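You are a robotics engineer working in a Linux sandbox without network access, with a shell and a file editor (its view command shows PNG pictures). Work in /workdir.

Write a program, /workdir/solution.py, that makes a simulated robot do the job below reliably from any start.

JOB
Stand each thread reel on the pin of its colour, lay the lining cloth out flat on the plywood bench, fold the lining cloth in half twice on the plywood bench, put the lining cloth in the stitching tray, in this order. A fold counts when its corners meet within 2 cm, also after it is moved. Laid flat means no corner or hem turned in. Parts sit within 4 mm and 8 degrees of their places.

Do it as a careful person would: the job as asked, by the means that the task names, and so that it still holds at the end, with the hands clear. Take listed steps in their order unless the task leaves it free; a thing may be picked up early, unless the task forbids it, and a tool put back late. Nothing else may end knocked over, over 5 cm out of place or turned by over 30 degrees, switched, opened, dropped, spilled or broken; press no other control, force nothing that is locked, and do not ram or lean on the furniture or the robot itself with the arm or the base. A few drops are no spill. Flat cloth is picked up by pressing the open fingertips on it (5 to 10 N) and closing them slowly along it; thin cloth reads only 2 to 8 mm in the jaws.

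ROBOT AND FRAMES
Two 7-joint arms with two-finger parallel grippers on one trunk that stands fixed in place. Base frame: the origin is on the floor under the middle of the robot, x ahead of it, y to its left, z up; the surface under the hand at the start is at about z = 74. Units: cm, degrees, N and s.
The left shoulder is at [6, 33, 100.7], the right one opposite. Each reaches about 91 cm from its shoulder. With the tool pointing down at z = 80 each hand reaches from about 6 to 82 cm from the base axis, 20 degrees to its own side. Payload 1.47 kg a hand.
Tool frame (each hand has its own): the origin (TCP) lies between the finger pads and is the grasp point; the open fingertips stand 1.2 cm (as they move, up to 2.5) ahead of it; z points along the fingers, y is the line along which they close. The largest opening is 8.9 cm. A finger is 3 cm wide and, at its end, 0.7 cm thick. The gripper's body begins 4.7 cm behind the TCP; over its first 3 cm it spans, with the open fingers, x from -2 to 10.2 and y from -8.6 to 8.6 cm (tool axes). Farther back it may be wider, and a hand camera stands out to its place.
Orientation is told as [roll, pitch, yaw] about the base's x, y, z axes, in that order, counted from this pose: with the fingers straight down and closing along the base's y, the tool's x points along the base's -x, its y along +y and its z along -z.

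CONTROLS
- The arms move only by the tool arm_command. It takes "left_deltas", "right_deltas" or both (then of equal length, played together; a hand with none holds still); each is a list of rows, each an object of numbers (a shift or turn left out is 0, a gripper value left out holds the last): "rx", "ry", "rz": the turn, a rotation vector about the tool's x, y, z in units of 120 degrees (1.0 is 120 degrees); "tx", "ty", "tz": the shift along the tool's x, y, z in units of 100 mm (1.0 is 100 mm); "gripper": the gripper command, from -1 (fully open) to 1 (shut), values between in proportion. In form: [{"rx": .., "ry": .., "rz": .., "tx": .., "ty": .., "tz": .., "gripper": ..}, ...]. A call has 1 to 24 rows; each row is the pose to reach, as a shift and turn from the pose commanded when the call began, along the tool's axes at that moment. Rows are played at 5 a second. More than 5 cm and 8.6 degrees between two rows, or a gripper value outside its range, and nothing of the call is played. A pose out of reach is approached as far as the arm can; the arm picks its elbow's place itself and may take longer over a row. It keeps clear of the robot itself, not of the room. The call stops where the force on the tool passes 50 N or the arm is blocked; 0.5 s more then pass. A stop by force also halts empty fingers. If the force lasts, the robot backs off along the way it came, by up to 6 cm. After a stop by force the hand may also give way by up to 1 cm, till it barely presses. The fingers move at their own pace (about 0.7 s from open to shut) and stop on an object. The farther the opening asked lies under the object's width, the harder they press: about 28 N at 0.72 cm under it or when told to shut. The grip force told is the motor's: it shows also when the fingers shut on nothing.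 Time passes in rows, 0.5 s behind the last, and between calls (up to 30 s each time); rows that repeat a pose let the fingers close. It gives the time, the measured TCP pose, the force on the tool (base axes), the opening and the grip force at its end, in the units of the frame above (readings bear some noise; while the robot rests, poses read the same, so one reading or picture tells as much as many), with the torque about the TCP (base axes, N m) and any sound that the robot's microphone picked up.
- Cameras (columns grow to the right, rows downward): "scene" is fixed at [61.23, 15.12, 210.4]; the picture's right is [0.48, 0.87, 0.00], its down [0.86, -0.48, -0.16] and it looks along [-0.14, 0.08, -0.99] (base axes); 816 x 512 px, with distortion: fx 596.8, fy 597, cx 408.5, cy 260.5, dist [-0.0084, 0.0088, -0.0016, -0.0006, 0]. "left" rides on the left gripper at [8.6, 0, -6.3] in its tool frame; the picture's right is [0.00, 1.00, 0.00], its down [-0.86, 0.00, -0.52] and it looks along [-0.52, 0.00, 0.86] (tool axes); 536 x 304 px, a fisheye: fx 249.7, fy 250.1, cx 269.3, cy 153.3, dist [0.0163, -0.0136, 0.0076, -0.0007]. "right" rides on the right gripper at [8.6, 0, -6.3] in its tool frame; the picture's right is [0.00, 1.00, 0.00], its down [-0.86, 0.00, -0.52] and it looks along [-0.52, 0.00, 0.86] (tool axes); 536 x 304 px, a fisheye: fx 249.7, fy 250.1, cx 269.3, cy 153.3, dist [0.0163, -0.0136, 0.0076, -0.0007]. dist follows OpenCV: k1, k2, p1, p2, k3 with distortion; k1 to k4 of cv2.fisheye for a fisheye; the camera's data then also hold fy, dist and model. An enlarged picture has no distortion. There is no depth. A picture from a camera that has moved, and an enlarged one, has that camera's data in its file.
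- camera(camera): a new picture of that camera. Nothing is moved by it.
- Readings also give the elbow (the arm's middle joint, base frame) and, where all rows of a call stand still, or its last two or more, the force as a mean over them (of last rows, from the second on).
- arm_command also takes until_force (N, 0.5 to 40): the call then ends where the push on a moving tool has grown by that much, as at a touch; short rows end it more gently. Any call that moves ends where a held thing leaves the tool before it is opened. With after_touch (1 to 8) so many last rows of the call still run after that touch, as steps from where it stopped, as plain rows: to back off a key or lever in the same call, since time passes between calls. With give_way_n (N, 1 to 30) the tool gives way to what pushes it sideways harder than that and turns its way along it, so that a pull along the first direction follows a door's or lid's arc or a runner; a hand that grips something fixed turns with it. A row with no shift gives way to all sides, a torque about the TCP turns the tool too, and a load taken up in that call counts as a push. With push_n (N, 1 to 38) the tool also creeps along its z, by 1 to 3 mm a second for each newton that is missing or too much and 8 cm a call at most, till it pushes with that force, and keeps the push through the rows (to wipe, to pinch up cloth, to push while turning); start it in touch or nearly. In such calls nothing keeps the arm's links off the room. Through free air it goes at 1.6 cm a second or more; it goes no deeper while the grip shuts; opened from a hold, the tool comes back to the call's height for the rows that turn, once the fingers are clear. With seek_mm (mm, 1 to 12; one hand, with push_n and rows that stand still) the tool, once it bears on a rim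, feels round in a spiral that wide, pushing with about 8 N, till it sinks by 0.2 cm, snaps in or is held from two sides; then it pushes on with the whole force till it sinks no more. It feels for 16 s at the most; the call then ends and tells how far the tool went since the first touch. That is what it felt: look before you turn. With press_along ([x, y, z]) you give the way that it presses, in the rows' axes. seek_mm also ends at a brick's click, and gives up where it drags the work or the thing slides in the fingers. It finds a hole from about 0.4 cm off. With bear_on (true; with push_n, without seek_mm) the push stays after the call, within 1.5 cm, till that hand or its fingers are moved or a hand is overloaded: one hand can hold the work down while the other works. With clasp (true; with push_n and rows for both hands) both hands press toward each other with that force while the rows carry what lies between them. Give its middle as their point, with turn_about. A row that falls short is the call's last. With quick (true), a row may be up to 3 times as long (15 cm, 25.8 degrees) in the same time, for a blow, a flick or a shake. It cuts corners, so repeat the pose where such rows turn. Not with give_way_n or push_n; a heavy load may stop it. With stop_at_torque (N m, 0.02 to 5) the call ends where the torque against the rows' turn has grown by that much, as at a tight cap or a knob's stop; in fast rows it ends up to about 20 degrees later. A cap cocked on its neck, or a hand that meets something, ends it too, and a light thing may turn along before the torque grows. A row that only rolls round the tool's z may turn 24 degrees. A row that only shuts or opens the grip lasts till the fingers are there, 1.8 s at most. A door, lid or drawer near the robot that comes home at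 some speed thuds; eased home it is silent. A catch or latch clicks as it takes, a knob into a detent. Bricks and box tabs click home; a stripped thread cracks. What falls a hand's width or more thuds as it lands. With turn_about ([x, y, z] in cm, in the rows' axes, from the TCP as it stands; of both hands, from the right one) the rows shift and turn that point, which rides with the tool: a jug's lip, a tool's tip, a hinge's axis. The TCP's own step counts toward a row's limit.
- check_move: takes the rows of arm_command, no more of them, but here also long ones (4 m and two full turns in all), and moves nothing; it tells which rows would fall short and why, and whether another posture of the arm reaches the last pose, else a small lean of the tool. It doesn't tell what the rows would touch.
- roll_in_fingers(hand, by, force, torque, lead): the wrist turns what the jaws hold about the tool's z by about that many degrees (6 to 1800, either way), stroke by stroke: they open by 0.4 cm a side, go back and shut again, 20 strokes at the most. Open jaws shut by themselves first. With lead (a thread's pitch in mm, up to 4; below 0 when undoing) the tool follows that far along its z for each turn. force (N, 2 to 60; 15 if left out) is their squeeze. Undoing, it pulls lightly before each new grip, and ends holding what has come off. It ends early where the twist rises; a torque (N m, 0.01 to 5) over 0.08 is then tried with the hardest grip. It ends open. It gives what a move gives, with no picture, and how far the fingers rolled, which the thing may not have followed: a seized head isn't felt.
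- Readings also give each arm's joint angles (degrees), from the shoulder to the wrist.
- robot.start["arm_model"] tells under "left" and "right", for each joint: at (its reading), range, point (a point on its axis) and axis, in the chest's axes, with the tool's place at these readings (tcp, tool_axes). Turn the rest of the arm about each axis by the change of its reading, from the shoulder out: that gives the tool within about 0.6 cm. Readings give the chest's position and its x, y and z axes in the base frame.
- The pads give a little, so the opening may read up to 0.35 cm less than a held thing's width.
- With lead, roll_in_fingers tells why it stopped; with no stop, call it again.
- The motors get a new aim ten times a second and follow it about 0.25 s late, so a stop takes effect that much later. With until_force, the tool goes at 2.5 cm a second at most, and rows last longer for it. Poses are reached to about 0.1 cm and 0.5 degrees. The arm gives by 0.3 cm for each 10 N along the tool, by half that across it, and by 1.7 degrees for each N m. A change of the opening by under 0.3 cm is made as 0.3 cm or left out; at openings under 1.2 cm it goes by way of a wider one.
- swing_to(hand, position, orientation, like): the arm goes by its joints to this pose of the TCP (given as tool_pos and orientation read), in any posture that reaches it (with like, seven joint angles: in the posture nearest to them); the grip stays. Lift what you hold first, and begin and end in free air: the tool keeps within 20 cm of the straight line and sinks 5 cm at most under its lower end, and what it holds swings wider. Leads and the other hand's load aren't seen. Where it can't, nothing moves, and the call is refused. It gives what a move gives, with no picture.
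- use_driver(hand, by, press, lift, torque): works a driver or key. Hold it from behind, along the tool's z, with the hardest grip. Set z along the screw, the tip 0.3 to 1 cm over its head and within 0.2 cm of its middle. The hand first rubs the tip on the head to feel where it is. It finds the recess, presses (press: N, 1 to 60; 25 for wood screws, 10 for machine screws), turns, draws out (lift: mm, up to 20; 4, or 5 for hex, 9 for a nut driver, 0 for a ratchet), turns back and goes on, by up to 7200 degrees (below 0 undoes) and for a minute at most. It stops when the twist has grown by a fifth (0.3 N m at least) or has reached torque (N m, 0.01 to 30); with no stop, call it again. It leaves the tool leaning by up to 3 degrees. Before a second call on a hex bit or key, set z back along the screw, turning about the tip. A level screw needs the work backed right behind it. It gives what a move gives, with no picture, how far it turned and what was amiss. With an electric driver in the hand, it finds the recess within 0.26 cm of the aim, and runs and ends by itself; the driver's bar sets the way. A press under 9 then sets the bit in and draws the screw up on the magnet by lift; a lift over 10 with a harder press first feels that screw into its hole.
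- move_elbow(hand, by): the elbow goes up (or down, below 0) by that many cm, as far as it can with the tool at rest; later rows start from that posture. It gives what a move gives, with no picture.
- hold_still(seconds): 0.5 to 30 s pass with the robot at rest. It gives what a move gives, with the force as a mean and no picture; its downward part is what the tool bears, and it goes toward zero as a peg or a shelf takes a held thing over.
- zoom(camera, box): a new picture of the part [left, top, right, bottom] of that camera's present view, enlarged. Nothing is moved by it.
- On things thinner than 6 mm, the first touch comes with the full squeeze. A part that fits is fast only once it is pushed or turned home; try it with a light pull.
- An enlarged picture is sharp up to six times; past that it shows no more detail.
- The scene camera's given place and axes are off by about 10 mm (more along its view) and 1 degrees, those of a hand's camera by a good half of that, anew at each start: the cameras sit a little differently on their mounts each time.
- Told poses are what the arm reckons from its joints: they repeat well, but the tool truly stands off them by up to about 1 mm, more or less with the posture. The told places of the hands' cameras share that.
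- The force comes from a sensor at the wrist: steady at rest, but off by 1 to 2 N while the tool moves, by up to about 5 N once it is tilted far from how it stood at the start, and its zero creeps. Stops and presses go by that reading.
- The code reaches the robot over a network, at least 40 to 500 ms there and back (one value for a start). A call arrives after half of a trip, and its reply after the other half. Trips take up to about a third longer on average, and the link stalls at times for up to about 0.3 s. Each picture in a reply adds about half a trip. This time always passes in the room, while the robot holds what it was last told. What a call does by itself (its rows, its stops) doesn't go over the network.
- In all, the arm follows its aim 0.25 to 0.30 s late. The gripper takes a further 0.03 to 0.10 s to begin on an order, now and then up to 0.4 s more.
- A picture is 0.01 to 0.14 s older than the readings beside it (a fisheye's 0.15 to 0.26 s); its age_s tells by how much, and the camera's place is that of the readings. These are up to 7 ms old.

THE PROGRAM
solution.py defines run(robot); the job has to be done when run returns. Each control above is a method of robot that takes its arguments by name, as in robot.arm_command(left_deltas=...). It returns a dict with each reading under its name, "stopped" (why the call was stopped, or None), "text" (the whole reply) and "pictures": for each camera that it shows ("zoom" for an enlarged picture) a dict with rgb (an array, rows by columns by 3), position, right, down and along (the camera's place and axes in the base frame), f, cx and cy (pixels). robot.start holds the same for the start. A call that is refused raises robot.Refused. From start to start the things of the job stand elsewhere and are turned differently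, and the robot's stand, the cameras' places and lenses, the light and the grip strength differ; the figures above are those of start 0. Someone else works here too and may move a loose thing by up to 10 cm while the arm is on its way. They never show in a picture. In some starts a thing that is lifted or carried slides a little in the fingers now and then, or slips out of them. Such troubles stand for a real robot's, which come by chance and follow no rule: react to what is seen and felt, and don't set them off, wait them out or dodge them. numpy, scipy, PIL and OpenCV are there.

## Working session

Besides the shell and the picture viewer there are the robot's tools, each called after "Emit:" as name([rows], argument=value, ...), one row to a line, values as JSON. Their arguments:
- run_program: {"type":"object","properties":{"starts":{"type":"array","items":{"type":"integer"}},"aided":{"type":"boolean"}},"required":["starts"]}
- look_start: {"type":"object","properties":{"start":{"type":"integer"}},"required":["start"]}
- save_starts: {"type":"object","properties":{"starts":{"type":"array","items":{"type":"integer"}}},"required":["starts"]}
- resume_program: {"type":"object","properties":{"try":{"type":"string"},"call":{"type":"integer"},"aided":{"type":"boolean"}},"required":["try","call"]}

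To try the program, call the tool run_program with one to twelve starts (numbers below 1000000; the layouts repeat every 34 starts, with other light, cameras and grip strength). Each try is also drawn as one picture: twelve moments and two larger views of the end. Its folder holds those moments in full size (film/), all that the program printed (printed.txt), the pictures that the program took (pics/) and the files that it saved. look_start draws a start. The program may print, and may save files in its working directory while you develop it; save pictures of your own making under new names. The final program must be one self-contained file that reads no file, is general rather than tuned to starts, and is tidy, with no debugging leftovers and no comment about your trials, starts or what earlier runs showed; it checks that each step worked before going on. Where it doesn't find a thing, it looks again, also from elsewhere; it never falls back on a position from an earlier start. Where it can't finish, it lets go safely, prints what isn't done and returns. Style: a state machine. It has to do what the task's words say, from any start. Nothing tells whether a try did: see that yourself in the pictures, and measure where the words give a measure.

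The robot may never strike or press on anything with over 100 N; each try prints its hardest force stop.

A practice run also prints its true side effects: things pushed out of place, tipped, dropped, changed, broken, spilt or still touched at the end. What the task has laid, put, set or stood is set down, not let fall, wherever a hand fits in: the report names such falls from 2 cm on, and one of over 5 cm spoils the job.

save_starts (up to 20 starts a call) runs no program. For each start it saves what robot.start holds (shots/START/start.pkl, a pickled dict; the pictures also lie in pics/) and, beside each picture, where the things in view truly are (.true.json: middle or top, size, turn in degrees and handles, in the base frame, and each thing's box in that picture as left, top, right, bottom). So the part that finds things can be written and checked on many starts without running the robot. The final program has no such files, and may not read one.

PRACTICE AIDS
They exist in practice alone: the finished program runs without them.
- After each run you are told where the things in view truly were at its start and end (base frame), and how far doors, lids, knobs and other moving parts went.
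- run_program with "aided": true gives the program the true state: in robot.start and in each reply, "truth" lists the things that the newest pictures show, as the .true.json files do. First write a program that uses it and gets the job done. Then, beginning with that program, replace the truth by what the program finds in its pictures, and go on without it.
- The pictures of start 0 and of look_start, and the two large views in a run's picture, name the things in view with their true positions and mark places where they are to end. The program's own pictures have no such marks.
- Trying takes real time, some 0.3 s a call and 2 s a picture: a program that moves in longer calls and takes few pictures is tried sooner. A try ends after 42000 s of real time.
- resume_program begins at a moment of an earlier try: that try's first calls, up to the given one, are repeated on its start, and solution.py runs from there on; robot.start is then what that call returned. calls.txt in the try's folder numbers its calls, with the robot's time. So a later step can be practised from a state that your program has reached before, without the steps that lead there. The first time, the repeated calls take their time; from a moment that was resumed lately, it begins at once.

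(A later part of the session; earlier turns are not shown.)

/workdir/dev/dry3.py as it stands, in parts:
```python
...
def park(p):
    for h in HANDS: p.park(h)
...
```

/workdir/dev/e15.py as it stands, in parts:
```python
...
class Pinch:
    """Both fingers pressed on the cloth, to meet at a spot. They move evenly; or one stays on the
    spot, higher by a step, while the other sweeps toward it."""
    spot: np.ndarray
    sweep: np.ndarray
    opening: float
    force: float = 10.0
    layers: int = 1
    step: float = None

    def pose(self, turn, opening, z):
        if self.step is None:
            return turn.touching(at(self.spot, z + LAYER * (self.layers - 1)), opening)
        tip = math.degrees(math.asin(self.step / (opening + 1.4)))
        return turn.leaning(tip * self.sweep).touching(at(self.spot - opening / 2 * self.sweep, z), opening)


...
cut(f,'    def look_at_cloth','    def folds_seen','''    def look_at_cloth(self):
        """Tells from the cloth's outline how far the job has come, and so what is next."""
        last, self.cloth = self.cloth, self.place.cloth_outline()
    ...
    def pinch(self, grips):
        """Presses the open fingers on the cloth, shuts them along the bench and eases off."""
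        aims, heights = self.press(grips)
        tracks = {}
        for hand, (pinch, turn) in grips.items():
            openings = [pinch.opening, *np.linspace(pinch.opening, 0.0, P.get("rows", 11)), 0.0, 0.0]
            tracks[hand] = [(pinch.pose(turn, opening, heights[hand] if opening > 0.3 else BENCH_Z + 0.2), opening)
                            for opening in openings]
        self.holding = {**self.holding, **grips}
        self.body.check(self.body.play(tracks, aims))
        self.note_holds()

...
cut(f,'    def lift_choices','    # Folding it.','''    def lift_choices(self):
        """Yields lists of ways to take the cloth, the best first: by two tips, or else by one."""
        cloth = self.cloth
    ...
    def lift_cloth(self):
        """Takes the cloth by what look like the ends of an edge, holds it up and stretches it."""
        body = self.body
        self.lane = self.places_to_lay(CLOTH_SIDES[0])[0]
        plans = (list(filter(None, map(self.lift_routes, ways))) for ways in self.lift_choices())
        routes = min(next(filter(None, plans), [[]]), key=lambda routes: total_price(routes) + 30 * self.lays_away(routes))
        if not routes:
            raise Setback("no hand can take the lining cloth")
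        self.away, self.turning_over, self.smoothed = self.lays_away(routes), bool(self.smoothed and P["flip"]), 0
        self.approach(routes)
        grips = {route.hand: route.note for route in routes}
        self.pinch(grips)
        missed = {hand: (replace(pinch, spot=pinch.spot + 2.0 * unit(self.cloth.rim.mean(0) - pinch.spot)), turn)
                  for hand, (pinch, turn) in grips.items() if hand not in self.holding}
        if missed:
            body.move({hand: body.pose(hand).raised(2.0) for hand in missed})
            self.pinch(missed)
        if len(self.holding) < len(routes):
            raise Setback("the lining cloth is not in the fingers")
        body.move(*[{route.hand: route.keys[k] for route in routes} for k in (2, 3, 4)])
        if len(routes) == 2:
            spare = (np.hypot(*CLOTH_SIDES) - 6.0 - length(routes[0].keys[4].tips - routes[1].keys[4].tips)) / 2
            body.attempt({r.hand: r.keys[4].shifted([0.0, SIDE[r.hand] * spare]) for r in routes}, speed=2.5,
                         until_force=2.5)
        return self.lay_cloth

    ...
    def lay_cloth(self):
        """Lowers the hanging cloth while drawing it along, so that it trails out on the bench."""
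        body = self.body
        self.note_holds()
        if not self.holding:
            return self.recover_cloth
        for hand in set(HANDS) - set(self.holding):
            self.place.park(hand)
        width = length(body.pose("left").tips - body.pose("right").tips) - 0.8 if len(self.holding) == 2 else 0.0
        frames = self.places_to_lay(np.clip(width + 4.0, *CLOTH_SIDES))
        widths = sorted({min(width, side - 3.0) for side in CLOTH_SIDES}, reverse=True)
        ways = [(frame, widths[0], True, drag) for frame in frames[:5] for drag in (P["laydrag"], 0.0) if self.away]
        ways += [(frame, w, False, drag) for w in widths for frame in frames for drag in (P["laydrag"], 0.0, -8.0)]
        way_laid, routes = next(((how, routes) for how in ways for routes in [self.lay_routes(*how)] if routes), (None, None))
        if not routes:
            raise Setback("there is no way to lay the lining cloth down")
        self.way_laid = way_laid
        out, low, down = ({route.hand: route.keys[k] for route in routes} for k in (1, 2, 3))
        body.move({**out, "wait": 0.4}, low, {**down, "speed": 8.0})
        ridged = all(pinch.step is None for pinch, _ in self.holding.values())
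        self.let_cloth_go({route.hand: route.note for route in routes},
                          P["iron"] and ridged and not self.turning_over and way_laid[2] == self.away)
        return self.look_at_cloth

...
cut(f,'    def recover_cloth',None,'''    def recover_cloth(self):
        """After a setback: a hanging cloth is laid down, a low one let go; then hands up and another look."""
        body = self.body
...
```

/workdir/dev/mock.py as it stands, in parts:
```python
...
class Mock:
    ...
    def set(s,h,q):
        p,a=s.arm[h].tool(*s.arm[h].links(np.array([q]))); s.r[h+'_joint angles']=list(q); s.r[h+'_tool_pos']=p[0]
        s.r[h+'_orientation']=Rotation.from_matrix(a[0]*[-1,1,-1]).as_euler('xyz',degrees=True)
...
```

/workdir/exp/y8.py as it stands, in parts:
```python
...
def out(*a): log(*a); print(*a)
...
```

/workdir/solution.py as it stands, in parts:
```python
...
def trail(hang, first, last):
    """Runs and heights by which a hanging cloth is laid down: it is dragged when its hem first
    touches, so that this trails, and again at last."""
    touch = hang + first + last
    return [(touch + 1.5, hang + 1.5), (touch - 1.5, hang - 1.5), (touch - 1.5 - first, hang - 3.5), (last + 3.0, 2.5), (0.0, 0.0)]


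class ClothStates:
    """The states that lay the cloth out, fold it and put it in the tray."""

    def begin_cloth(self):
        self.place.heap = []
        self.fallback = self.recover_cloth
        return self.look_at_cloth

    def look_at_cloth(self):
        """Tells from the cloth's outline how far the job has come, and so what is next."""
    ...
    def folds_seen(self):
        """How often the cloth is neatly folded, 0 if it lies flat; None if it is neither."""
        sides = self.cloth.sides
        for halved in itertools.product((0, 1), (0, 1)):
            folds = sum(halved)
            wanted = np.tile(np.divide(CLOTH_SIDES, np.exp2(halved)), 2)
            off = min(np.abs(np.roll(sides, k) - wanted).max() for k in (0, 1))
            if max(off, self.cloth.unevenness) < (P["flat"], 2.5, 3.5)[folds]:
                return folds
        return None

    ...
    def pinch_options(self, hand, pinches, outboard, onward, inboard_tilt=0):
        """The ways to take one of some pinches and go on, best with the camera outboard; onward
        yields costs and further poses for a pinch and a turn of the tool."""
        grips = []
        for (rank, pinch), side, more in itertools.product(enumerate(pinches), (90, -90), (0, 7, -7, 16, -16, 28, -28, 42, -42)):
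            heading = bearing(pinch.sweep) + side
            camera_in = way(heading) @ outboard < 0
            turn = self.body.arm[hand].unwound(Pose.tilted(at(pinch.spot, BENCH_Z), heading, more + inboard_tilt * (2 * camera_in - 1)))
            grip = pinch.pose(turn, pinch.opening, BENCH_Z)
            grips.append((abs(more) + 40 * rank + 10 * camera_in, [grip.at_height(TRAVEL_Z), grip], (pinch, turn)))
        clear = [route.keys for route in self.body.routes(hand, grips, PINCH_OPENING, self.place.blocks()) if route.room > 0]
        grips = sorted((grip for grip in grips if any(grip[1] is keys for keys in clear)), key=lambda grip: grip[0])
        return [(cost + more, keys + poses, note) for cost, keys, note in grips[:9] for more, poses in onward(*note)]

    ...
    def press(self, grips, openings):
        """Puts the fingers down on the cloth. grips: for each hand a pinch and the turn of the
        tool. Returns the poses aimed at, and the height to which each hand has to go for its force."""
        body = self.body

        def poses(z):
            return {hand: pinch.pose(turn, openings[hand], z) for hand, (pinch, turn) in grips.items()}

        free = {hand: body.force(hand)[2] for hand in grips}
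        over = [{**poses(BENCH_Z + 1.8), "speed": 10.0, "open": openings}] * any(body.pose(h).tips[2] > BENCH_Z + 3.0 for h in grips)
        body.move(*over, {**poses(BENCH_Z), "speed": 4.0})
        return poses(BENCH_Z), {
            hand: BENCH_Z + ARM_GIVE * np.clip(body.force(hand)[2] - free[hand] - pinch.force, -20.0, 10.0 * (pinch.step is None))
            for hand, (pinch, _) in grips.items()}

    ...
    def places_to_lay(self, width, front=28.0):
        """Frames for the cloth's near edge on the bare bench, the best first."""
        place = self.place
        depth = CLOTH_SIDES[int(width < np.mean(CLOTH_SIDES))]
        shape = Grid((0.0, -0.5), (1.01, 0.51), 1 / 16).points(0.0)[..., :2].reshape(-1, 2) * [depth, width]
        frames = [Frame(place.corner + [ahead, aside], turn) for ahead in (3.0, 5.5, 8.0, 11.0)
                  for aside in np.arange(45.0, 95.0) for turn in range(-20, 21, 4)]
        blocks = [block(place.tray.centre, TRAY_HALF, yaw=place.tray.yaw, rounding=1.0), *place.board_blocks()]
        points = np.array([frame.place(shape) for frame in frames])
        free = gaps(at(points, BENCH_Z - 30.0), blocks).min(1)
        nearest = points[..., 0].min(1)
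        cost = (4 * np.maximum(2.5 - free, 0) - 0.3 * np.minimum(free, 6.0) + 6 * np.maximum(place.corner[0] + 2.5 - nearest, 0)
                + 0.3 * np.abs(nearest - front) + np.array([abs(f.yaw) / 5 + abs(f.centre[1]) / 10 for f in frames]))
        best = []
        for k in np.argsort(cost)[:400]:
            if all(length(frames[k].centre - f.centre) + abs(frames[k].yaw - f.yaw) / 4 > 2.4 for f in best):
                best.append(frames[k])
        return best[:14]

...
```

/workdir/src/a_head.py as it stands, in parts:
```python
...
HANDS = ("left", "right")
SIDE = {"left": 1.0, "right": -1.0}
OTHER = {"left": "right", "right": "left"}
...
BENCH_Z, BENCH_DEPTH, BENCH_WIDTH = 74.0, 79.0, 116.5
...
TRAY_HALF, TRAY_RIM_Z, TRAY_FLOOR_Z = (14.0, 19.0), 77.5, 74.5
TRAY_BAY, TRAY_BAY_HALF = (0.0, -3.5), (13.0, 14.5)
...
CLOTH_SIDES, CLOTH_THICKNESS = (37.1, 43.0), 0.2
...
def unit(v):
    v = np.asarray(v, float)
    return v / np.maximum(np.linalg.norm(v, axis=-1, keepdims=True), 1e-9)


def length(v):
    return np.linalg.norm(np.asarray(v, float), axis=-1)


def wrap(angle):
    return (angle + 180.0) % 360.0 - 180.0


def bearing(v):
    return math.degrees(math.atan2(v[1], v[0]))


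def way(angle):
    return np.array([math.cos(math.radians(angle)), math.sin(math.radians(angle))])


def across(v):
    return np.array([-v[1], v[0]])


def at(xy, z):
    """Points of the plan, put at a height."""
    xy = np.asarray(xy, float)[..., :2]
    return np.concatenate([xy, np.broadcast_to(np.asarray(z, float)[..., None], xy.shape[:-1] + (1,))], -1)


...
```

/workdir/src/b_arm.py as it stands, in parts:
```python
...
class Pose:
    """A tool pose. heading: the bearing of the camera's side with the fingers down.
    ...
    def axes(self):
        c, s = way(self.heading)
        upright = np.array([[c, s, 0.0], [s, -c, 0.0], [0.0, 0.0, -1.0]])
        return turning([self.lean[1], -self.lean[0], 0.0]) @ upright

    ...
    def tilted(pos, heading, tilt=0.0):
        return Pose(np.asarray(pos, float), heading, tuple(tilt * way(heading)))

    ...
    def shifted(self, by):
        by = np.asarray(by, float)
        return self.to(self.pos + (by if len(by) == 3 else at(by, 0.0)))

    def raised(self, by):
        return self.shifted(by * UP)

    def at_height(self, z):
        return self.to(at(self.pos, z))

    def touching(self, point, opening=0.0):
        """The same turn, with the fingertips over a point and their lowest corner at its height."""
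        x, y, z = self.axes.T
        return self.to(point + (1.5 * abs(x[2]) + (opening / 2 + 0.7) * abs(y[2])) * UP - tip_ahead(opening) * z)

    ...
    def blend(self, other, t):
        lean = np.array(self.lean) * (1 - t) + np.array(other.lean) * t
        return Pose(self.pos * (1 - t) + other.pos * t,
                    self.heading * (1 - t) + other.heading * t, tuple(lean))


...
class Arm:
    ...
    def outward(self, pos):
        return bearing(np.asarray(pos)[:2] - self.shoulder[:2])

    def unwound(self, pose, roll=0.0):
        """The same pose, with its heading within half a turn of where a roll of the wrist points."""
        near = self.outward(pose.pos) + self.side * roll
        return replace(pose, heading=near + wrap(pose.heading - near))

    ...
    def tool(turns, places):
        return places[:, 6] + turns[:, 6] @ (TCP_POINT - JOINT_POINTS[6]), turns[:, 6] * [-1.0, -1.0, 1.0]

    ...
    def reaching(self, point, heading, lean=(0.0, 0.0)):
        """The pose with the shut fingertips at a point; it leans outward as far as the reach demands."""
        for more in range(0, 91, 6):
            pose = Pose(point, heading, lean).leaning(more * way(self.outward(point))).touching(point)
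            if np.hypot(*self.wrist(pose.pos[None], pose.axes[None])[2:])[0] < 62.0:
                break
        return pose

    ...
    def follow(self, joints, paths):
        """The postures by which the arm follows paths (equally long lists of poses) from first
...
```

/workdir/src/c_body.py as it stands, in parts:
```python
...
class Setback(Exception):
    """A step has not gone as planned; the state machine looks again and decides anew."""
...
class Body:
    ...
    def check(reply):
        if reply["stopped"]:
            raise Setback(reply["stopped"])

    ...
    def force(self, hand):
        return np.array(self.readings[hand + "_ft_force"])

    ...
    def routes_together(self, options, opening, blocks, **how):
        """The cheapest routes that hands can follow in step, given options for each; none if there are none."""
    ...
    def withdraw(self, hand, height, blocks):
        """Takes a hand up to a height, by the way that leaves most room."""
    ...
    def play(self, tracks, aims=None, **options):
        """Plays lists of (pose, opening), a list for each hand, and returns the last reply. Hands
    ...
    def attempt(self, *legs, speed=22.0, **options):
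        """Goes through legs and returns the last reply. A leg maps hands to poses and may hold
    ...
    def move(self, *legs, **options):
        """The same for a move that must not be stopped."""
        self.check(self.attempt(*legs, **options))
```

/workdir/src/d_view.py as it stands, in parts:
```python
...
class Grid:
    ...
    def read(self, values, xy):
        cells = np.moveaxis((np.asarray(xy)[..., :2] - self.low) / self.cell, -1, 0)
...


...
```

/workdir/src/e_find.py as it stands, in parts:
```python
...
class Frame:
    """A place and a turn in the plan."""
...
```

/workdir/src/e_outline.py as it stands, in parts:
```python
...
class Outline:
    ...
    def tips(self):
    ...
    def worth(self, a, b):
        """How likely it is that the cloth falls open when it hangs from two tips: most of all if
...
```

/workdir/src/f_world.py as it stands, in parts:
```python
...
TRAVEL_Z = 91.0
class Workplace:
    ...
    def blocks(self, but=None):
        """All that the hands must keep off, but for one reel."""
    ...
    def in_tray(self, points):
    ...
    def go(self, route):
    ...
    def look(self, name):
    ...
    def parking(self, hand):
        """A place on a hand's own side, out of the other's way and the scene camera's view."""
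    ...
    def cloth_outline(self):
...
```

```bash
cd /workdir && cp -r src old/src_016 && cat > src/h_cloth.py <<'EOF'


# ---------------------------------------------------------------- states: the cloth

PINCH_OPENING, RIDGE_OPENING = 5.5, 5.0
FINGER_THICKNESS, CORNER_INSET = 0.7, 2.0
OVER_DEPTH, DRAG_DEPTH = 4.4, 6.5  # how much of an edge is swept up to fold it over, and to drag the cloth
ARM_GIVE = 0.035  # cm for each newton
TOUCH = 15.0  # N, ends a move that meets something unforeseen
CLOTH_AREA = CLOTH_SIDES[0] * CLOTH_SIDES[1]
P = dict(hemopen=5.0, margin=0.3, release="stroke", more=1.5, relforce=6.0, hemdrag=(6.0, 3.0), folddrag=(4.0, 5.0), flat=0.9)


@dataclass(frozen=True)
class Pinch:
    """Both fingers pressed on the cloth, to meet at a spot. They move evenly; or one stays on the
    spot, higher by a step, while the other sweeps toward it."""
    spot: np.ndarray
    sweep: np.ndarray
    opening: float
    force: float = 10.0
    step: float = None

    def pose(self, turn, opening, z):
        if self.step is None:
            return turn.touching(at(self.spot, z), opening)
        tip = math.degrees(math.asin(self.step / (max(opening, 2.0) + 2 * FINGER_THICKNESS)))
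        return turn.leaning(tip * self.sweep).touching(at(self.spot - opening / 2 * self.sweep, z), opening)

    @staticmethod
    def at_side(corners, k, depth, step):
        """The pinch that sweeps up all layers of a folded cloth at the middle of a side."""
        inward = across(unit(corners[k - 3] - corners[k]))
        return Pinch(middles(corners)[k] + depth * inward, inward, depth + 1.5, 20.0, step)


def middles(corners):
    return (corners + np.roll(corners, -1, 0)) / 2


def rectangle(low, high):
    return np.array([low, (high[0], low[1]), high, (low[0], high[1])], float)


def filling(low, high):
    """Points all over a rectangle."""
    return np.stack(np.meshgrid(*np.linspace(low, high, 15).T), -1).reshape(-1, 2)


def trail(hang, first, last):
    """Runs and heights by which a hanging cloth is laid down: it is dragged when its hem first
    touches, so that this trails, and again at last."""
    touch = hang + first + last
    return [(touch + 1.5, hang + 1.5), (touch - 1.5, hang - 1.5), (touch - 1.5 - first, hang - 3.5), (last + 3.0, 2.9), (0.0, 0.0)]


def distinct(frames, costs, count):
    """The cheapest frames that differ from each other."""
    best = []
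    for frame in (frames[k] for k in np.argsort(costs)[:600]):
        if len(best) < count and all(length(frame.centre - f.centre) + abs(frame.yaw - f.yaw) / 4 > 2.9 for f in best):
            best.append(frame)
    return best


def legs(routes, first, last=None):
    """The key poses of routes, as legs for all their hands."""
    return [{route.hand: route.keys[k] for route in routes} for k in range(len(routes[0].keys))[first:last]]


def cheapest(plans):
    return min(filter(None, plans), key=total_price, default=[])


class ClothStates:
    """The states that lay the cloth out, fold it and put it in the tray."""

    def begin_cloth(self):
        self.place.heap = []
        self.fallback = self.recover_cloth
        return self.look_at_cloth

    def look_at_cloth(self):
        """Tells from the cloth's outline how far the job has come, and so what is next."""
        last, self.cloth = self.cloth, self.place.cloth_outline()
        seen = self.folds_seen()
        if seen is None or seen > self.folds:
            self.folds = 0
            gain = self.cloth.area - (last.area if last else 0.0)
            self.tries["stuck"] = 0 if gain > 0.04 * self.cloth.area else self.tries["stuck"] + 1
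            return self.relay_cloth
        self.folds = seen
        if seen < 2:
            return (self.fold_hanging, self.fold_over)[seen]
        return None if self.place.in_tray(self.cloth.rim) else self.drag_to_tray

    def folds_seen(self):
        """How often the cloth is neatly folded, 0 if it lies flat; None if it is neither."""
        sides = self.cloth.sides
        for halved in itertools.product((0, 1), (0, 1)):
            folds = sum(halved)
            wanted = np.tile(np.divide(CLOTH_SIDES, np.exp2(halved)), 2)
            off = min(np.abs(np.roll(sides, k) - wanted).max() for k in (0, 1))
            if max(off, self.cloth.unevenness) < (P["flat"], 2.5, 3.5)[folds]:
                return folds
        return None

    # Taking hold of it and letting go.

    def cloth_routes(self, options, **how):
        if not all(options.values()):
            return []
        if len(options) == 1:
            how["other"] = self.place.parking(OTHER[next(iter(options))]).postures
        return self.body.routes_together(options, PINCH_OPENING, self.place.blocks(), **how)

    def pinch_options(self, hand, pinches, outboard, onward):
        """The ways to take one of some pinches and go on, best with the camera outboard; onward
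        yields costs and further poses for a pinch and a turn of the tool."""
        grips = []
        for (rank, pinch), side, tilt in itertools.product(enumerate(pinches), (90, -90), (0, 7, -7, 16, -16, 28, -28, 42, -42)):
            heading = bearing(pinch.sweep) + side
            turn = self.body.arm[hand].unwound(Pose.tilted(at(pinch.spot, BENCH_Z), heading, tilt))
            grip = pinch.pose(turn, pinch.opening, BENCH_Z)
            grips.append((abs(tilt) + 40 * rank + 10 * (way(heading) @ outboard < 0), [grip.at_height(TRAVEL_Z), grip], (pinch, turn)))
        clear = [route.keys for route in self.body.routes(hand, grips, PINCH_OPENING, self.place.blocks()) if route.room > 0]
        grips = sorted((grip for grip in grips if any(grip[1] is keys for keys in clear)), key=lambda grip: grip[0])
        return [(cost + more, keys + poses, note) for cost, keys, note in grips[:9] for more, poses in onward(*note)]

    def press(self, grips, openings):
        """Puts the fingers down on the cloth. grips: for each hand a pinch and the turn of the
        tool. Returns the poses aimed at, and the height to which each hand has to go for its force."""
        body = self.body

        def poses(z):
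            return {hand: pinch.pose(turn, openings[hand], z) for hand, (pinch, turn) in grips.items()}

        if any(body.pose(hand).tips[2] > BENCH_Z + 3.0 for hand in grips):
            body.move({**poses(BENCH_Z + 1.8), "open": openings}, until_force=TOUCH)
        free = {hand: body.force(hand)[2] for hand in grips}
        body.move(poses(BENCH_Z), speed=4.0)
        return poses(BENCH_Z), {
            hand: BENCH_Z + ARM_GIVE * np.clip(body.force(hand)[2] - free[hand] - pinch.force, -20.0, 10.0 * (pinch.step is None))
            for hand, (pinch, _) in grips.items()}

    def pinch(self, grips):
        """Presses the open fingers on the cloth, shuts them along the bench and eases off."""
        aims, heights = self.press(grips, {hand: pinch.opening for hand, (pinch, _) in grips.items()})
        count = round(4 + 1.4 * max(pinch.opening for pinch, _ in grips.values()))
        tracks = {}
        for hand, (pinch, turn) in grips.items():
            openings = [pinch.opening, *np.linspace(pinch.opening, 0.0, count), 0.0, 0.0]
            tracks[hand] = [(pinch.pose(turn, opening, heights[hand] if opening > 0.3 else BENCH_Z + 0.2), opening)
                            for opening in openings]
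        self.holding = {**self.holding, **grips}
        self.body.check(self.body.play(tracks, aims))
        self.note_holds()

    def note_holds(self):
        self.holding = {hand: grip for hand, grip in self.holding.items() if self.body.opening(hand) > 0.05}

    def take(self, routes):
        """Goes to the beginning of routes and pinches the cloth there. Returns whether all hands hold it."""
        for hand in set(HANDS) - {route.hand for route in routes}:
            self.place.park(hand)
        for route in sorted(routes, key=lambda route: -route.keys[0].pos[0]):
            self.place.go(route)
        self.body.move({**{route.hand: route.keys[1].raised(7.0) for route in routes},
                        "open": {route.hand: route.note[0].opening for route in routes}})
        self.pinch({route.hand: route.note for route in routes})
        return len(self.holding) == len(routes)

    def spread(self, grips):
        """Presses the shut fingers down and opens them along the bench, which draws flat what they held."""
        aims, heights = self.press(grips, dict.fromkeys(grips, 0.0))
        tracks = {}
        for hand, (pinch, turn) in grips.items():
            z = heights[hand]
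            steps = [(opening, z) for opening in (0.0, *np.linspace(1.3, pinch.opening, 9))]
            steps += [(pinch.opening, height) for height in (z, z + 1.0, *np.linspace(z + 4.0, TRAVEL_Z - 2.0, 4))]
            tracks[hand] = [(pinch.pose(turn, opening, height), opening) for opening, height in steps]
        self.holding = {}
        self.body.check(self.body.play(tracks, aims))

    def let_go(self, down, opened, opening):
        """Opens the fingers slowly on their way from one pose to another, and takes them up."""
        self.holding = {}
        self.body.check(self.body.play({hand: [(down[hand].blend(pose, t), opening * t) for t in (*np.linspace(0.3, 1.0, 5), 1.0, 1.0)]
                                        for hand, pose in opened.items()}))
        self.body.move({**{hand: pose.raised(5.0) for hand, pose in opened.items()}, "speed": 6.0},
                       {hand: pose.at_height(TRAVEL_Z) for hand, pose in opened.items()})

    def trailing(self, hand, goal, back, turn, hang, drags, lean, z, opening):
        """The poses to lower a hanging cloth to a goal so that it trails out behind, and to leave it."""
        arm = self.body.arm[hand]
        *high, low, _ = trail(hang, *drags)
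        poses = [arm.reaching(at(goal + run * back, z + height), turn.heading, turn.lean) for run, height in high]
        turn = turn.leaning(lean * back)
        opened = turn.touching(at(goal - (opening / 2 - 0.75) * back, z), opening)
        return poses + [turn.touching(at(goal + low[0] * back, z + low[1])), turn.touching(at(goal, z)), opened, opened.at_height(TRAVEL_Z)]

    def hang_routes(self, pinches, drift, goal, swing, **trailing):
        """Routes for both hands to take two pinches, hang the cloth up with a drift, swing it and
        lay it down with their middle at a goal."""
        middle, plans = np.mean([pinch.spot for pinch in pinches], 0), []
        for hands in (HANDS, HANDS[::-1]):
            options = {}
            for hand, pinch in zip(hands, pinches):
                def onward(pinch, turn, hand=hand):
                    up = self.body.arm[hand].reaching(at(pinch.spot + drift, BENCH_Z + trailing["hang"] + 2.5), turn.heading, turn.lean)
                    end = Frame(goal, swing).place(pinch.spot - middle)
                    yield 0.0, [up] + self.trailing(hand, end, turn=turn.turned(swing, turn.pos), **trailing)

                options[hand] = self.pinch_options(hand, [pinch], pinch.spot - middle, onward)
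            plans.append(self.cloth_routes(options))
        return cheapest(plans)

    def trail_down(self, routes, speed):
        """Follows routes that end by trailing, till the fingers are down."""
        *hung, touch, drag, low, down, _, _ = legs(routes, 2)
        self.body.move(*hung, {"wait": 0.6}, speed=1.4 * speed)
        self.body.move(touch, drag, low, speed=speed)
        self.body.move(down, until_force=TOUCH)

    # Laying it out.

    def places_to_lay(self, width):
        """Frames for the cloth's near edge on the bare bench, the best first."""
        place = self.place
        shape = filling((0.0, -width / 2), (CLOTH_SIDES[int(width < np.mean(CLOTH_SIDES))], width / 2))
        frames = [Frame(place.corner + [ahead, aside], turn) for ahead in (3.0, 5.5, 8.0, 11.0, 14.0)
                  for aside in np.arange(45.0, 95.0) for turn in range(-20, 21, 4)]
        points = np.array([frame.place(shape) for frame in frames])
        free = place.bare(points).min(1)
        costs = (5 * np.maximum(3.0 - free, 0) - 0.3 * np.minimum(free, 7.0) + 0.3 * np.abs(points[..., 0].min(1) - 29.0)
                 + np.array([abs(frame.yaw) / 5 + abs(frame.centre[1]) / 10 for frame in frames]))
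        return distinct(frames, costs, 12)

    def hem_routes(self, a, b):
        """Routes to lift the cloth by two ridges just inside the ends of a clean hem and lay it out again."""
        width = min(CLOTH_SIDES, key=lambda side: abs(side - length(b.corner - a.corner)))
        depth, along = sum(CLOTH_SIDES) - width, unit(b.corner - a.corner)
        inward = across(along) * np.sign(across(along) @ (self.cloth.rim.mean(0) - a.corner))
        opening = P["hemopen"]
        reach = opening + FINGER_THICKNESS + P["margin"]
        pinches = []
        for tip, on in ((a, along), (b, -along)):
            edge = max(tip.ways, key=lambda edge: edge @ on)
            sweep = across(edge) * np.sign(across(edge) @ inward)
            pinches.append(Pinch(tip.corner + CORNER_INSET * edge + (reach - opening / 2) * sweep, sweep, opening))
        for frame, drags, away in itertools.product(self.places_to_lay(width)[:4], (P["hemdrag"], (4.0, 0.0)), (False, True)):
            back = frame.axes[0] * (-1 if away else 1)
            swing = wrap(bearing(back) - bearing(inward))
            if abs(swing) < 100 and self.place.bare(frame.place(filling((0.0, -width / 2), (depth, width / 2)))).min() > 0.5:
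                routes = self.hang_routes(pinches, 0.5 * depth * inward, frame.place([depth - reach if away else reach, 0.0]), swing,
                                          back=back, hang=depth - reach, drags=drags, lean=P.get("hemlean", 0.0), z=BENCH_Z + 0.4, opening=reach + 0.5)
                if routes:
                    return routes
        return []

    def relay_cloth(self):
        """Lays the cloth out anew by a clean hem, if one shows; best by the hem that trailed last."""
        cloth = self.cloth
        hems = [pair for pair in itertools.combinations(cloth.tips, 2) if cloth.worth(*pair) > 3.3 and cloth.area > 0.6 * CLOTH_AREA]
        hems.sort(key=lambda pair: -cloth.worth(*pair) - 0.02 * (pair[0].point + pair[1].point) / 2 @ self.trailed)
        routes = next(filter(None, (self.hem_routes(*hem) for hem in hems[:2])), None)
        if not routes or self.tries["hems"] > 2:
            self.tries["hems"] = 0
            return self.lift_cloth
        self.tries["hems"] += 1
        if not self.take(routes):
            self.spread({route.hand: route.note for route in routes})
            return self.look_at_cloth
        self.trail_down(routes, 16.0)
        low, down, opened = legs(routes, -4, -1)
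        self.trailed = unit(low["left"].tips[:2] - down["left"].tips[:2])
        if P["release"] == "stroke":
            self.spread({hand: (Pinch(pose.tips[:2], across(way(pose.heading)) * np.sign(across(way(pose.heading)) @ self.trailed),
                                      P["hemopen"] + P["more"], P["relforce"], 0.0), pose) for hand, pose in down.items()})
        else:
            self.let_go(down, opened, P["hemopen"] + FINGER_THICKNESS + P["margin"] + 0.5)
        return self.look_at_cloth

    def lift_routes(self, tips, hang):
        """Routes on which hands sweep up tips of the cloth and hold it up between them over a place."""
        points = {hand: tip.point for hand, tip in tips.items()}
        middle = self.cloth.rim.mean(0)
        chords = {hand: points.get(OTHER[hand], middle) - points[hand] for hand in tips}
        width = np.clip(length(chords["left"]) - 5.0, 17.0, 30.0) if len(tips) == 2 else 0.0
        options = {}
        for hand, tip in tips.items():
            toward = 1 if (tip.ways[0] - tip.ways[1]) @ chords[hand] > 0 else -1
            along = tip.ways[toward < 0]
            swing = wrap(-90 * SIDE[hand] - bearing(chords[hand])) + wrap(bearing(chords[hand]) - bearing(along))
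            end = hang + [0.0, SIDE[hand] * width / 2]
            turned = width / 2 * unit(unit(-chords[hand]) + [0.0, SIDE[hand]])
            midway = (np.mean(list(points.values()), 0) + hang) / 2 + turned

            def onward(pinch, turn, arm=self.body.arm[hand], swing=swing * (width > 0), midway=midway, end=end):
                for lean in (0.0, 25.0):
                    yield lean / 5, [turn.touching(at(pinch.spot, BENCH_Z + 9.0)),
                                     arm.reaching(at(midway, 102.0), turn.heading + swing / 2, lean * way(arm.outward(midway))),
                                     arm.reaching(at(end, 122.0), turn.heading + swing, lean * way(arm.outward(end)))]

            inward = toward * across(along)
            pinches = [Pinch(tip.point + (CORNER_INSET + skew / 40) * along + 4.0 * inward, way(skew) @ [inward, along], PINCH_OPENING, step=0.0)
                       for skew in (0.0, 40.0)]
            options[hand] = self.pinch_options(hand, pinches, -np.add(*tip.ways), onward)
        return self.cloth_routes(options)

    def lift_choices(self):
        """Yields lists of ways to take the cloth, the best first: by two tips, or else by one."""
        cloth = self.cloth
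        pairs = [pair for pair in itertools.combinations(cloth.tips, 2) if length(pair[0].point - pair[1].point) > 17]
        pairs.sort(key=lambda pair: -cloth.worth(*pair))
        stuck = self.tries["stuck"] % 4 if cloth.area < 0.8 * CLOTH_AREA else 0
        for pair in pairs[stuck // 2:8] if stuck < 3 else []:
            yield [dict(zip(HANDS, pair)), dict(zip(HANDS, pair[::-1]))]
        for tip in sorted(cloth.tips, key=lambda tip: -tip.quality):
            yield [{hand: tip} for hand in HANDS]

    def lift_cloth(self):
        """Takes the cloth by what look like the ends of an edge, holds it up and stretches it."""
        body = self.body
        hang = self.places_to_lay(CLOTH_SIDES[0])[0].place([24.0, 0.0])
        routes = next(filter(None, (cheapest(self.lift_routes(tips, hang) for tips in ways) for ways in self.lift_choices())), None)
        if not routes:
            raise Setback("no hand can take the lining cloth")
        if not self.take(routes):
            missed = {route.hand: route.note for route in routes if route.hand not in self.holding}
            body.move({hand: body.pose(hand).raised(4.0) for hand in missed})
            self.pinch({hand: (replace(pinch, spot=pinch.spot + 2.0 * unit(self.cloth.rim.mean(0) - pinch.spot)), turn)
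                        for hand, (pinch, turn) in missed.items()})
        if len(self.holding) < len(routes):
            raise Setback("the lining cloth is not in the fingers")
        body.move(*legs(routes, 2))
        if len(routes) == 2:
            spare = (np.hypot(*CLOTH_SIDES) - 6.0 - length(routes[0].keys[-1].tips - routes[1].keys[-1].tips)) / 2
            body.attempt({route.hand: route.keys[-1].shifted([0.0, SIDE[route.hand] * spare]) for route in routes}, until_force=2.5)
        return self.lay_cloth

    def lay_routes(self, frame, width, away, drags):
        """Routes to trail the hanging cloth out in a frame, away from the robot or toward it."""
        hem = width + 2 * CORNER_INSET
        span = CLOTH_SIDES[int(hem < np.mean(CLOTH_SIDES))]
        back = frame.axes[0] * (-1 if away else 1)
        options = {}
        for hand in self.holding:
            arm, here = self.body.arm[hand], self.body.pose(hand)
            goal = frame.place([span - 3.0 if away else 3.0, SIDE[hand] * width / 2])
            options[hand] = []
            for lean, aside in itertools.product((0, 14, 28, 42), (0, 20, -20)):
                turn = Pose(here.pos, here.heading + frame.yaw, tuple(lean * way(arm.outward(goal)) + aside * frame.axes[1]))
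                poses = self.trailing(hand, goal, back, turn, span - 3.0 + 4.0 * (hem < 32.0), drags, 0.0, BENCH_Z + 0.7, 6.0)
                options[hand].append((lean + abs(aside), [here, here, *poses]))
        return self.cloth_routes(options, onward=True)

    def lay_cloth(self):
        """Lowers the hanging cloth while drawing it along; best so that its free hem comes to lie near the robot."""
        body = self.body
        self.note_holds()
        if not self.holding:
            return self.recover_cloth
        for hand in set(HANDS) - set(self.holding):
            self.place.park(hand)
        held = length(body.pose("left").tips - body.pose("right").tips) - 0.8 if len(self.holding) == 2 else 0.0
        frames = self.places_to_lay(np.clip(held + 2 * CORNER_INSET, *CLOTH_SIDES))
        widths = sorted({min(held, side + 1.0 - 2 * CORNER_INSET) for side in CLOTH_SIDES}, reverse=True)
        ways = [(frame, width, away, drags) for width in widths for away in (True, False) for frame in frames[:6]
                for drags in ((6.0, 3.0), (4.0, 0.0))]
        ways += [(frame, widths[-1], False, (0.0, -6.0)) for frame in frames]
        routes = next(filter(None, (self.lay_routes(*how) for how in ways)), None)
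        if not routes:
            raise Setback("there is no way to lay the lining cloth down")
        self.trail_down(routes, 16.0)
        self.trailed = unit(routes[0].keys[2].tips[:2] - routes[0].keys[-3].tips[:2])
        self.let_go(*legs(routes, -3, -1), 6.0)
        return self.look_at_cloth

    # Folding it.

    def places_for_strip(self, half, lie):
        """Frames for the middle of the once folded cloth, which lies at some bearing now. Their x runs
        along it toward the tray; those come first from which the way into the tray is straightest."""
        place = self.place
        shape = np.vstack([filling(-half, half), filling((half[0], -3.0), (half[0] + 3.0, 3.0))[::7]])
        frames = [Frame(place.corner + [ahead, aside], yaw) for ahead in np.arange(14.0, 45.0, 3.0)
                  for aside in np.arange(45.0, 100.0, 2.0) for yaw in range(-150, -29, 10)]
        free = place.bare(np.array([frame.place(shape) for frame in frames])).min(1)
        frames, costs = list(itertools.compress(frames, free > 0.5)), 12 * np.maximum(3.0 - free[free > 0.5], 0)
        for k, frame in enumerate(frames):
            grip = frame.place([-DRAG_DEPTH, 0.0])
            costs[k] += (self.entries(grip, frame.axes[0])[0][0] + abs(wrap(2 * (frame.yaw - lie))) / 3
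                         + 4 * max(length(grip - self.body.arm["right"].shoulder[:2]) - 60.0, 0.0))
        return distinct(frames, costs, 14)

    def first_fold_routes(self):
        """Routes to hang the flat cloth up by its middle and lay it down, if possible where the next steps can follow."""
        corners, sides = self.cloth.corners, self.cloth.sides
        choices = []
        for k in (0, 1):
            crease = middles(corners)[k::2]
            half, lie = np.array([length(crease[1] - crease[0]) / 2, sides[k::2].mean() / 4]), bearing(crease[1] - crease[0])
            pinches = [Pinch(end + CORNER_INSET * unit(crease.mean(0) - end), across(way(lie)), RIDGE_OPENING) for end in crease]
            choices += [(rank + 12 * abs(way(lie)[0]), frame, half, lie, pinches) for rank, frame in enumerate(self.places_for_strip(half, lie))]
        for foresight, (_, frame, half, lie, pinches) in itertools.product((True, False), sorted(choices, key=lambda choice: choice[0])):
            if foresight and not self.over_routes(frame.place(rectangle(-half, half)), 1, True):
                continue
            for back in (frame.axes[1], -frame.axes[1]):
                goal, hang = frame.centre - (half[1] - RIDGE_OPENING / 2) * back, 2 * half[1] - RIDGE_OPENING / 2
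                landing = goal + (hang + sum(P["folddrag"])) * back + np.linspace(-half[0], half[0], 15)[:, None] * frame.axes[0]
                routes = self.place.bare(landing).min() > 0.0 and self.hang_routes(
                    pinches, np.zeros(2), goal, wrap(2 * (frame.yaw - lie)) / 2,
                    back=back, hang=hang, drags=P["folddrag"], lean=20.0, z=BENCH_Z + 0.5, opening=3.5)
                if routes:
                    return routes
        return []

    def fold_hanging(self):
        """The first fold: hung up by the ends of its middle line, the cloth falls into halves."""
        routes = self.first_fold_routes()
        self.tries["pinches"] += 1
        if not routes or self.tries["pinches"] > 3:
            self.tries["pinches"] = 0
            return self.relay_cloth
        if not self.take(routes):
            self.spread({route.hand: route.note for route in routes})
            return self.look_at_cloth
        self.folds, self.tries["pinches"], self.tries["hems"] = 1, 0, 0
        self.trail_down(routes, 10.0)
        self.let_go(*legs(routes, -3, -1), 3.5)
        return self.look_at_cloth

    def over_routes(self, corners, k, foresight):
        """Routes for a hand to take the middle of a strip's end and lay it on the other end; with
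        foresight only if the cloth can then be dragged into the tray."""
        pinch, far = Pinch.at_side(corners, k, OVER_DEPTH, 0.17), across(unit(corners[k - 2] - corners[k - 1]))
        goal = middles(corners)[k - 2] - (OVER_DEPTH - 0.7) * far
        ahead = unit(goal - pinch.spot)

        def onward(_, turn):
            end = turn.turned(wrap(bearing(far) - bearing(pinch.sweep)), turn.pos)
            opened = end.touching(at(goal, BENCH_Z + 0.7), 3.0)
            yield 0.0, [turn.touching(at(pinch.spot + 0.5 * ahead, BENCH_Z + 2.5)), turn.touching(at(pinch.spot + 8.0 * ahead, BENCH_Z + 10.0)),
                        end.touching(at(goal - 12.0 * ahead, BENCH_Z + 10.0)), end.touching(at(goal - 2.3 * ahead, BENCH_Z + 3.5)),
                        end.touching(at(goal, BENCH_Z + 0.7)), opened, opened.at_height(TRAVEL_Z)]

        folded = np.array([middles(corners)[k - 1], middles(corners)[k - 3], corners[k - 2], corners[k - 1]])
        if foresight and not self.drag_routes(folded, 0):
            return []
        return cheapest(self.cloth_routes({hand: self.pinch_options(hand, [pinch], way(0.0), onward)}) for hand in HANDS)

    def fold_over(self):
        """The second fold: the end nearer to the tray is laid on the other, so that the fold faces the tray."""
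        corners, sides = self.cloth.corners, self.cloth.sides
        short = int(np.argmin(sides[:2] + sides[2:]))
        ends = sorted((short, short + 2), key=lambda k: length(middles(corners)[k] - self.place.tray.centre))
        routes = next(filter(None, (self.over_routes(corners, k, foresight) for foresight in (True, False) for k in ends)), None)
        if not routes:
            return self.lift_cloth
        if not self.take(routes):
            raise Setback("the lining cloth is not in the fingers")
        self.folds, self.crease = 2, -routes[0].note[0].sweep
        up, *over, down, opened, _ = legs(routes, 2)
        self.body.move({**up, "speed": 6.0}, *over, speed=12.0)
        self.body.move(down, until_force=TOUCH)
        self.let_go(down, opened, 3.0)
        return self.look_at_cloth

    # Putting it away.

    def entries(self, spot, forward):
        """For the tray's sides that have no pins: how much a drag from a spot has to turn to come in
        there, the way out over that side, and half the bay's length that way; the least turn first."""
        tray, found = self.place.tray, []
        for quarter in (0, 2, 3):
            back, half = way(tray.yaw + 90 * quarter), TRAY_BAY_HALF[quarter % 2]
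            chord = bearing(tray.place(TRAY_BAY) + (half + 6.5) * back - spot)
            found.append((abs(wrap(chord - bearing(forward))) + abs(wrap(bearing(-back) - chord)), back, half))
        return sorted(found, key=lambda entry: entry[0])

    def drag_routes(self, corners, k):
        """Routes for a hand to take the folded cloth at the middle of a side and drag it over the tray's rim."""
        pinch, bay = Pinch.at_side(corners, k, DRAG_DEPTH, 0.25), self.place.tray.place(TRAY_BAY)
        span = length(middles(corners)[k - 2] - middles(corners)[k])
        for turning_needed, back, half in self.entries(pinch.spot, -pinch.sweep):
            gate = bay + (half + 6.5) * back
            goal = bay - (half - DRAG_DEPTH - min(3.0, 2 * half - span - 2.5)) * back
            third = length(gate - pinch.spot) / 3
            curve = BPoly(np.array([pinch.spot, pinch.spot - third * pinch.sweep, gate + third * back, gate])[:, None], [0.0, 1.0])
            path = [(curve(t), BENCH_Z + z, unit(curve(t, 1))) for t, z in zip(np.linspace(0.2, 1.0, 5), (4.0, 4.0, 4.0, 7.0, 10.0))]
            path += [(gate - 10.0 * back, BENCH_Z + 10.0, -back), (goal + 3.0 * back, TRAY_FLOOR_Z + 5.0, -back),
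                     (goal - 0.5 * back, TRAY_FLOOR_Z + 4.5, -back), (goal, TRAY_FLOOR_Z + 0.7, -back)]

            def onward(_, turn, path=path, goal=goal, back=back):
                poses = [turn.leaning(-15.0 * pinch.sweep).touching(at(pinch.spot - 0.5 * pinch.sweep, BENCH_Z + 2.5))]
                for point, z, forward in path:
                    leaning = turn.turned(wrap(bearing(forward) - bearing(-pinch.sweep)), turn.pos).leaning(30.0 * forward)
                    poses.append(leaning.touching(at(point, z)))
                opened = poses[-1].touching(at(goal - 2.2 * back, TRAY_FLOOR_Z + 0.7), 5.0)
                yield 0.0, poses + [opened, opened.at_height(TRAVEL_Z)]

            routes = turning_needed < 130 and cheapest(
                self.cloth_routes({hand: self.pinch_options(hand, [pinch], way(0.0), onward)}) for hand in HANDS)
            if routes:
                return routes
        return []

    def drag_to_tray(self):
        """Drags the folded cloth by its last fold, so that it hangs no more than the rim demands."""
        corners = self.cloth.corners
        routes = self.drag_routes(corners, int(np.argmax(middles(corners) @ self.crease)))
        if not routes:
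            return self.lift_cloth
        if not self.take(routes):
            raise Setback("the lining cloth is not in the fingers")
        up, *along, down, opened, _ = legs(routes, 2)
        self.body.move({**up, "speed": 6.0}, *along, speed=9.0)
        self.body.move(down, until_force=TOUCH)
        self.let_go(down, opened, 5.0)
        return self.look_at_cloth

    def recover_cloth(self):
        """After a setback: a hanging cloth is laid down, a low one let go; then hands up and another look."""
        body = self.body
        self.note_holds()
        self.tries["hanging"] += 1
        if any(body.pose(hand).pos[2] > TRAVEL_Z for hand in self.holding) and self.tries["hanging"] % 3:
            return self.lay_cloth
        if self.holding:
            body.attempt({hand: body.pose(hand).at_height(BENCH_Z + 4.0) for hand in self.holding}, until_force=8)
        body.move({"open": dict.fromkeys(HANDS, PINCH_OPENING), "wait": 0.6})
        self.holding = {}
        for hand in HANDS:
            body.withdraw(hand, TRAVEL_Z, self.place.blocks())
        return self.look_at_cloth
EOF
python - <<'EOF'
import sys; sys.path.insert(0,'/workdir/dev')
from ed import *
print(open('/workdir/dev/ed.py').read())
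EOF
cat dev/dry.py dev/mockc.py | cut -c1-240; sed -n 68,86p exp/dbg.py | cut -c1-400
```

```text
def sub(f,a,b,c=1):
    f='/workdir/'+f; s=open(f).read(); assert a in s,(f,a); open(f,'w').write(s.replace(a,b,c))
def cut(f,a,b,new):
    f='/workdir/'+f; s=open(f).read(); i=s.index(a); j=s.index(b,i) if b else len(s); open(f,'w').write(s[:i]+new+s[j:])

"""runs solution.py's fold state on a kinematic mock with a fake flat cloth"""
from mock import *
import mock
os.makedirs('/workdir/tmp/dry',exist_ok=True); os.chdir('/workdir/tmp/dry')
G={'__name__':'__main__'}; exec(compile(open('/workdir/solution.py').read(),'solution.py','exec'),G)
class M(Mock):
    def reply(s): return {**s.r,'text':'','pictures':{}}
    def swing_to(s,**a): Mock.swing_to(s,**a); s.fix(); return s.reply()
    def fix(s):
        for k,v in s.r.items():
            if isinstance(v,np.ndarray): s.r[k]=v.tolist()
    def hold_still(s,seconds): return s.reply()
    def camera(s,camera): return {**s.reply(),'pictures':s.start['pictures']}
    def arm_command(s,**a):
        for h in HANDS:
            q=np.array([s.r[h+'_joint angles']],float); arm=s.arm[h]; p,A=arm.tool(*arm.links(q))
            for r in a.get(h+'_deltas',[]):
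                for _ in range(6): q,_m=arm.step_toward(q,p+A@(10*np.array([r['tx'],r['ty'],r['tz']])),A@turning(120*np.array([r['rx'],r['ry'],r['rz']])))
                if 'gripper' in r: s.r[h+'_width']=max(s.held,(1-r['gripper'])*4.45)
            s.set(h,q[0])
        s.fix(); return s.reply()
def dry_job(n,held=.2):
    m=M(n); m.held=held; j=G['Job'](m); p=j.place; _,_,q=true_job(n)
    p.tray,p.board,p.seated=q.tray,q.board,set(COLOURS); p.corner=np.array(thing(m.T,'plywood bench')[0]['top'][:2])-[39.5,58.25];p.doubt=0
    f=j.places_to_lay(37.1)[0]; C=at(f.place([[0,18.5],[0,-18.5],[43,-18.5],[43,18.5]]),74.1)
    m.r['truth']=[dict(name='lining cloth',own_corners=C.tolist(),lies_open=1,top_z=74.3)]
    return m,j,p,C
if __name__=='__main__':
    m,j,p,C=dry_job(1); print(j.fold_cloth()); print(open('trials.jsonl').read()[:900])
from mock import *
for n in map(int,sys.argv[1:]):
    m,j,p=true_job(n); o=f'{n}:'; t0=time.process_time()
    p.corner=np.array(thing(m.T,'plywood bench')[0]['top'][:2])-[39.5,58.25];p.doubt=0;p.standing={};p.seated=set(COLOURS)
    for h in HANDS: p.park(h)
    v=p.look('scene'); lane=Grid(p.corner+[2,20],p.corner+[50,97],1.5).points(74.); o+=f" park{j.body.pose('left').pos.round()} hid{v.hidden(lane).sum()}"
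    f=j.places_to_lay(37.1)[0]; o+=f' lay{f.centre.round()}/{f.yaw}'
    c=f.place([[0,-18.55],[43,-18.55],[43,18.55],[0,18.55]])
    def d(routes): return ' '.join(f"{r.hand[0]}{r.note[0].corner.round().astype(int)}h{r.note[1].heading:.0f}t{length(r.note[1].lean):.0f}s{r.note[0].skew:.0f}r{r.room:.1f}" for r in routes)
    pr,routes=j.plan_fold(c,0); o+=f' F1 {pr:.0f} '+d(routes)
    if routes:
        hc=c.copy()
        for r in routes: k=length(c-r.note[0].corner).argmin(); hc[k]=(c[k]+r.note[2].corner)/2
        o+=' F2 '+d(j.plan_fold(hc,1)[1])
    print(o,f'cpu {time.process_time()-t0:.0f}',flush=True)
def _pinched(self,grips):
    _pinch(self,grips)
    for h,(p,t) in grips.items(): log(f'  PINCH {h} spot {p.spot} in {bearing(p.sweep):.0f} layers {p.layers} ridge {p.step is None} open {p.opening} F {p.force} h{t.heading:.0f} lean {np.round(t.lean)} -> w {self.body.opening(h)}')
Job.pinch=_pinched
_stroke=Job.stroke
def _stroked(self,grips,start):
    for h,(p,t) in grips.items(): log(f'  SPREAD {h} spot {p.spot} in {bearing(p.sweep):.0f} open {p.opening:.1f} F {p.force} h{t.heading:.0f} lean {np.round(t.lean)} from {start}')
    _stroke(self,grips,start)
Job.stroke=_stroked
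_letgo=Job.let_cloth_go
def _letgone(self,grips):
    w=getattr(self,'way_laid',None)
    log(f'  LETGO pleated {self.pleated} stroked {all(p.step is not None for p,_ in grips.values())} wanted_away {self.away}',w and f'width {w[1]:.1f} away {w[2]} drag {w[3]} yaw {w[0].yaw}',*[f'{h} {p.spot} h{t.heading:.0f} l{np.round(t.lean)}' for h,(p,t) in grips.items()])
    _letgo(self,grips)
Job.let_cloth_go=_letgone
_run=run
def run(robot):
    try: _run(robot)
    except _Watchdog: print('WATCHDOG')
```

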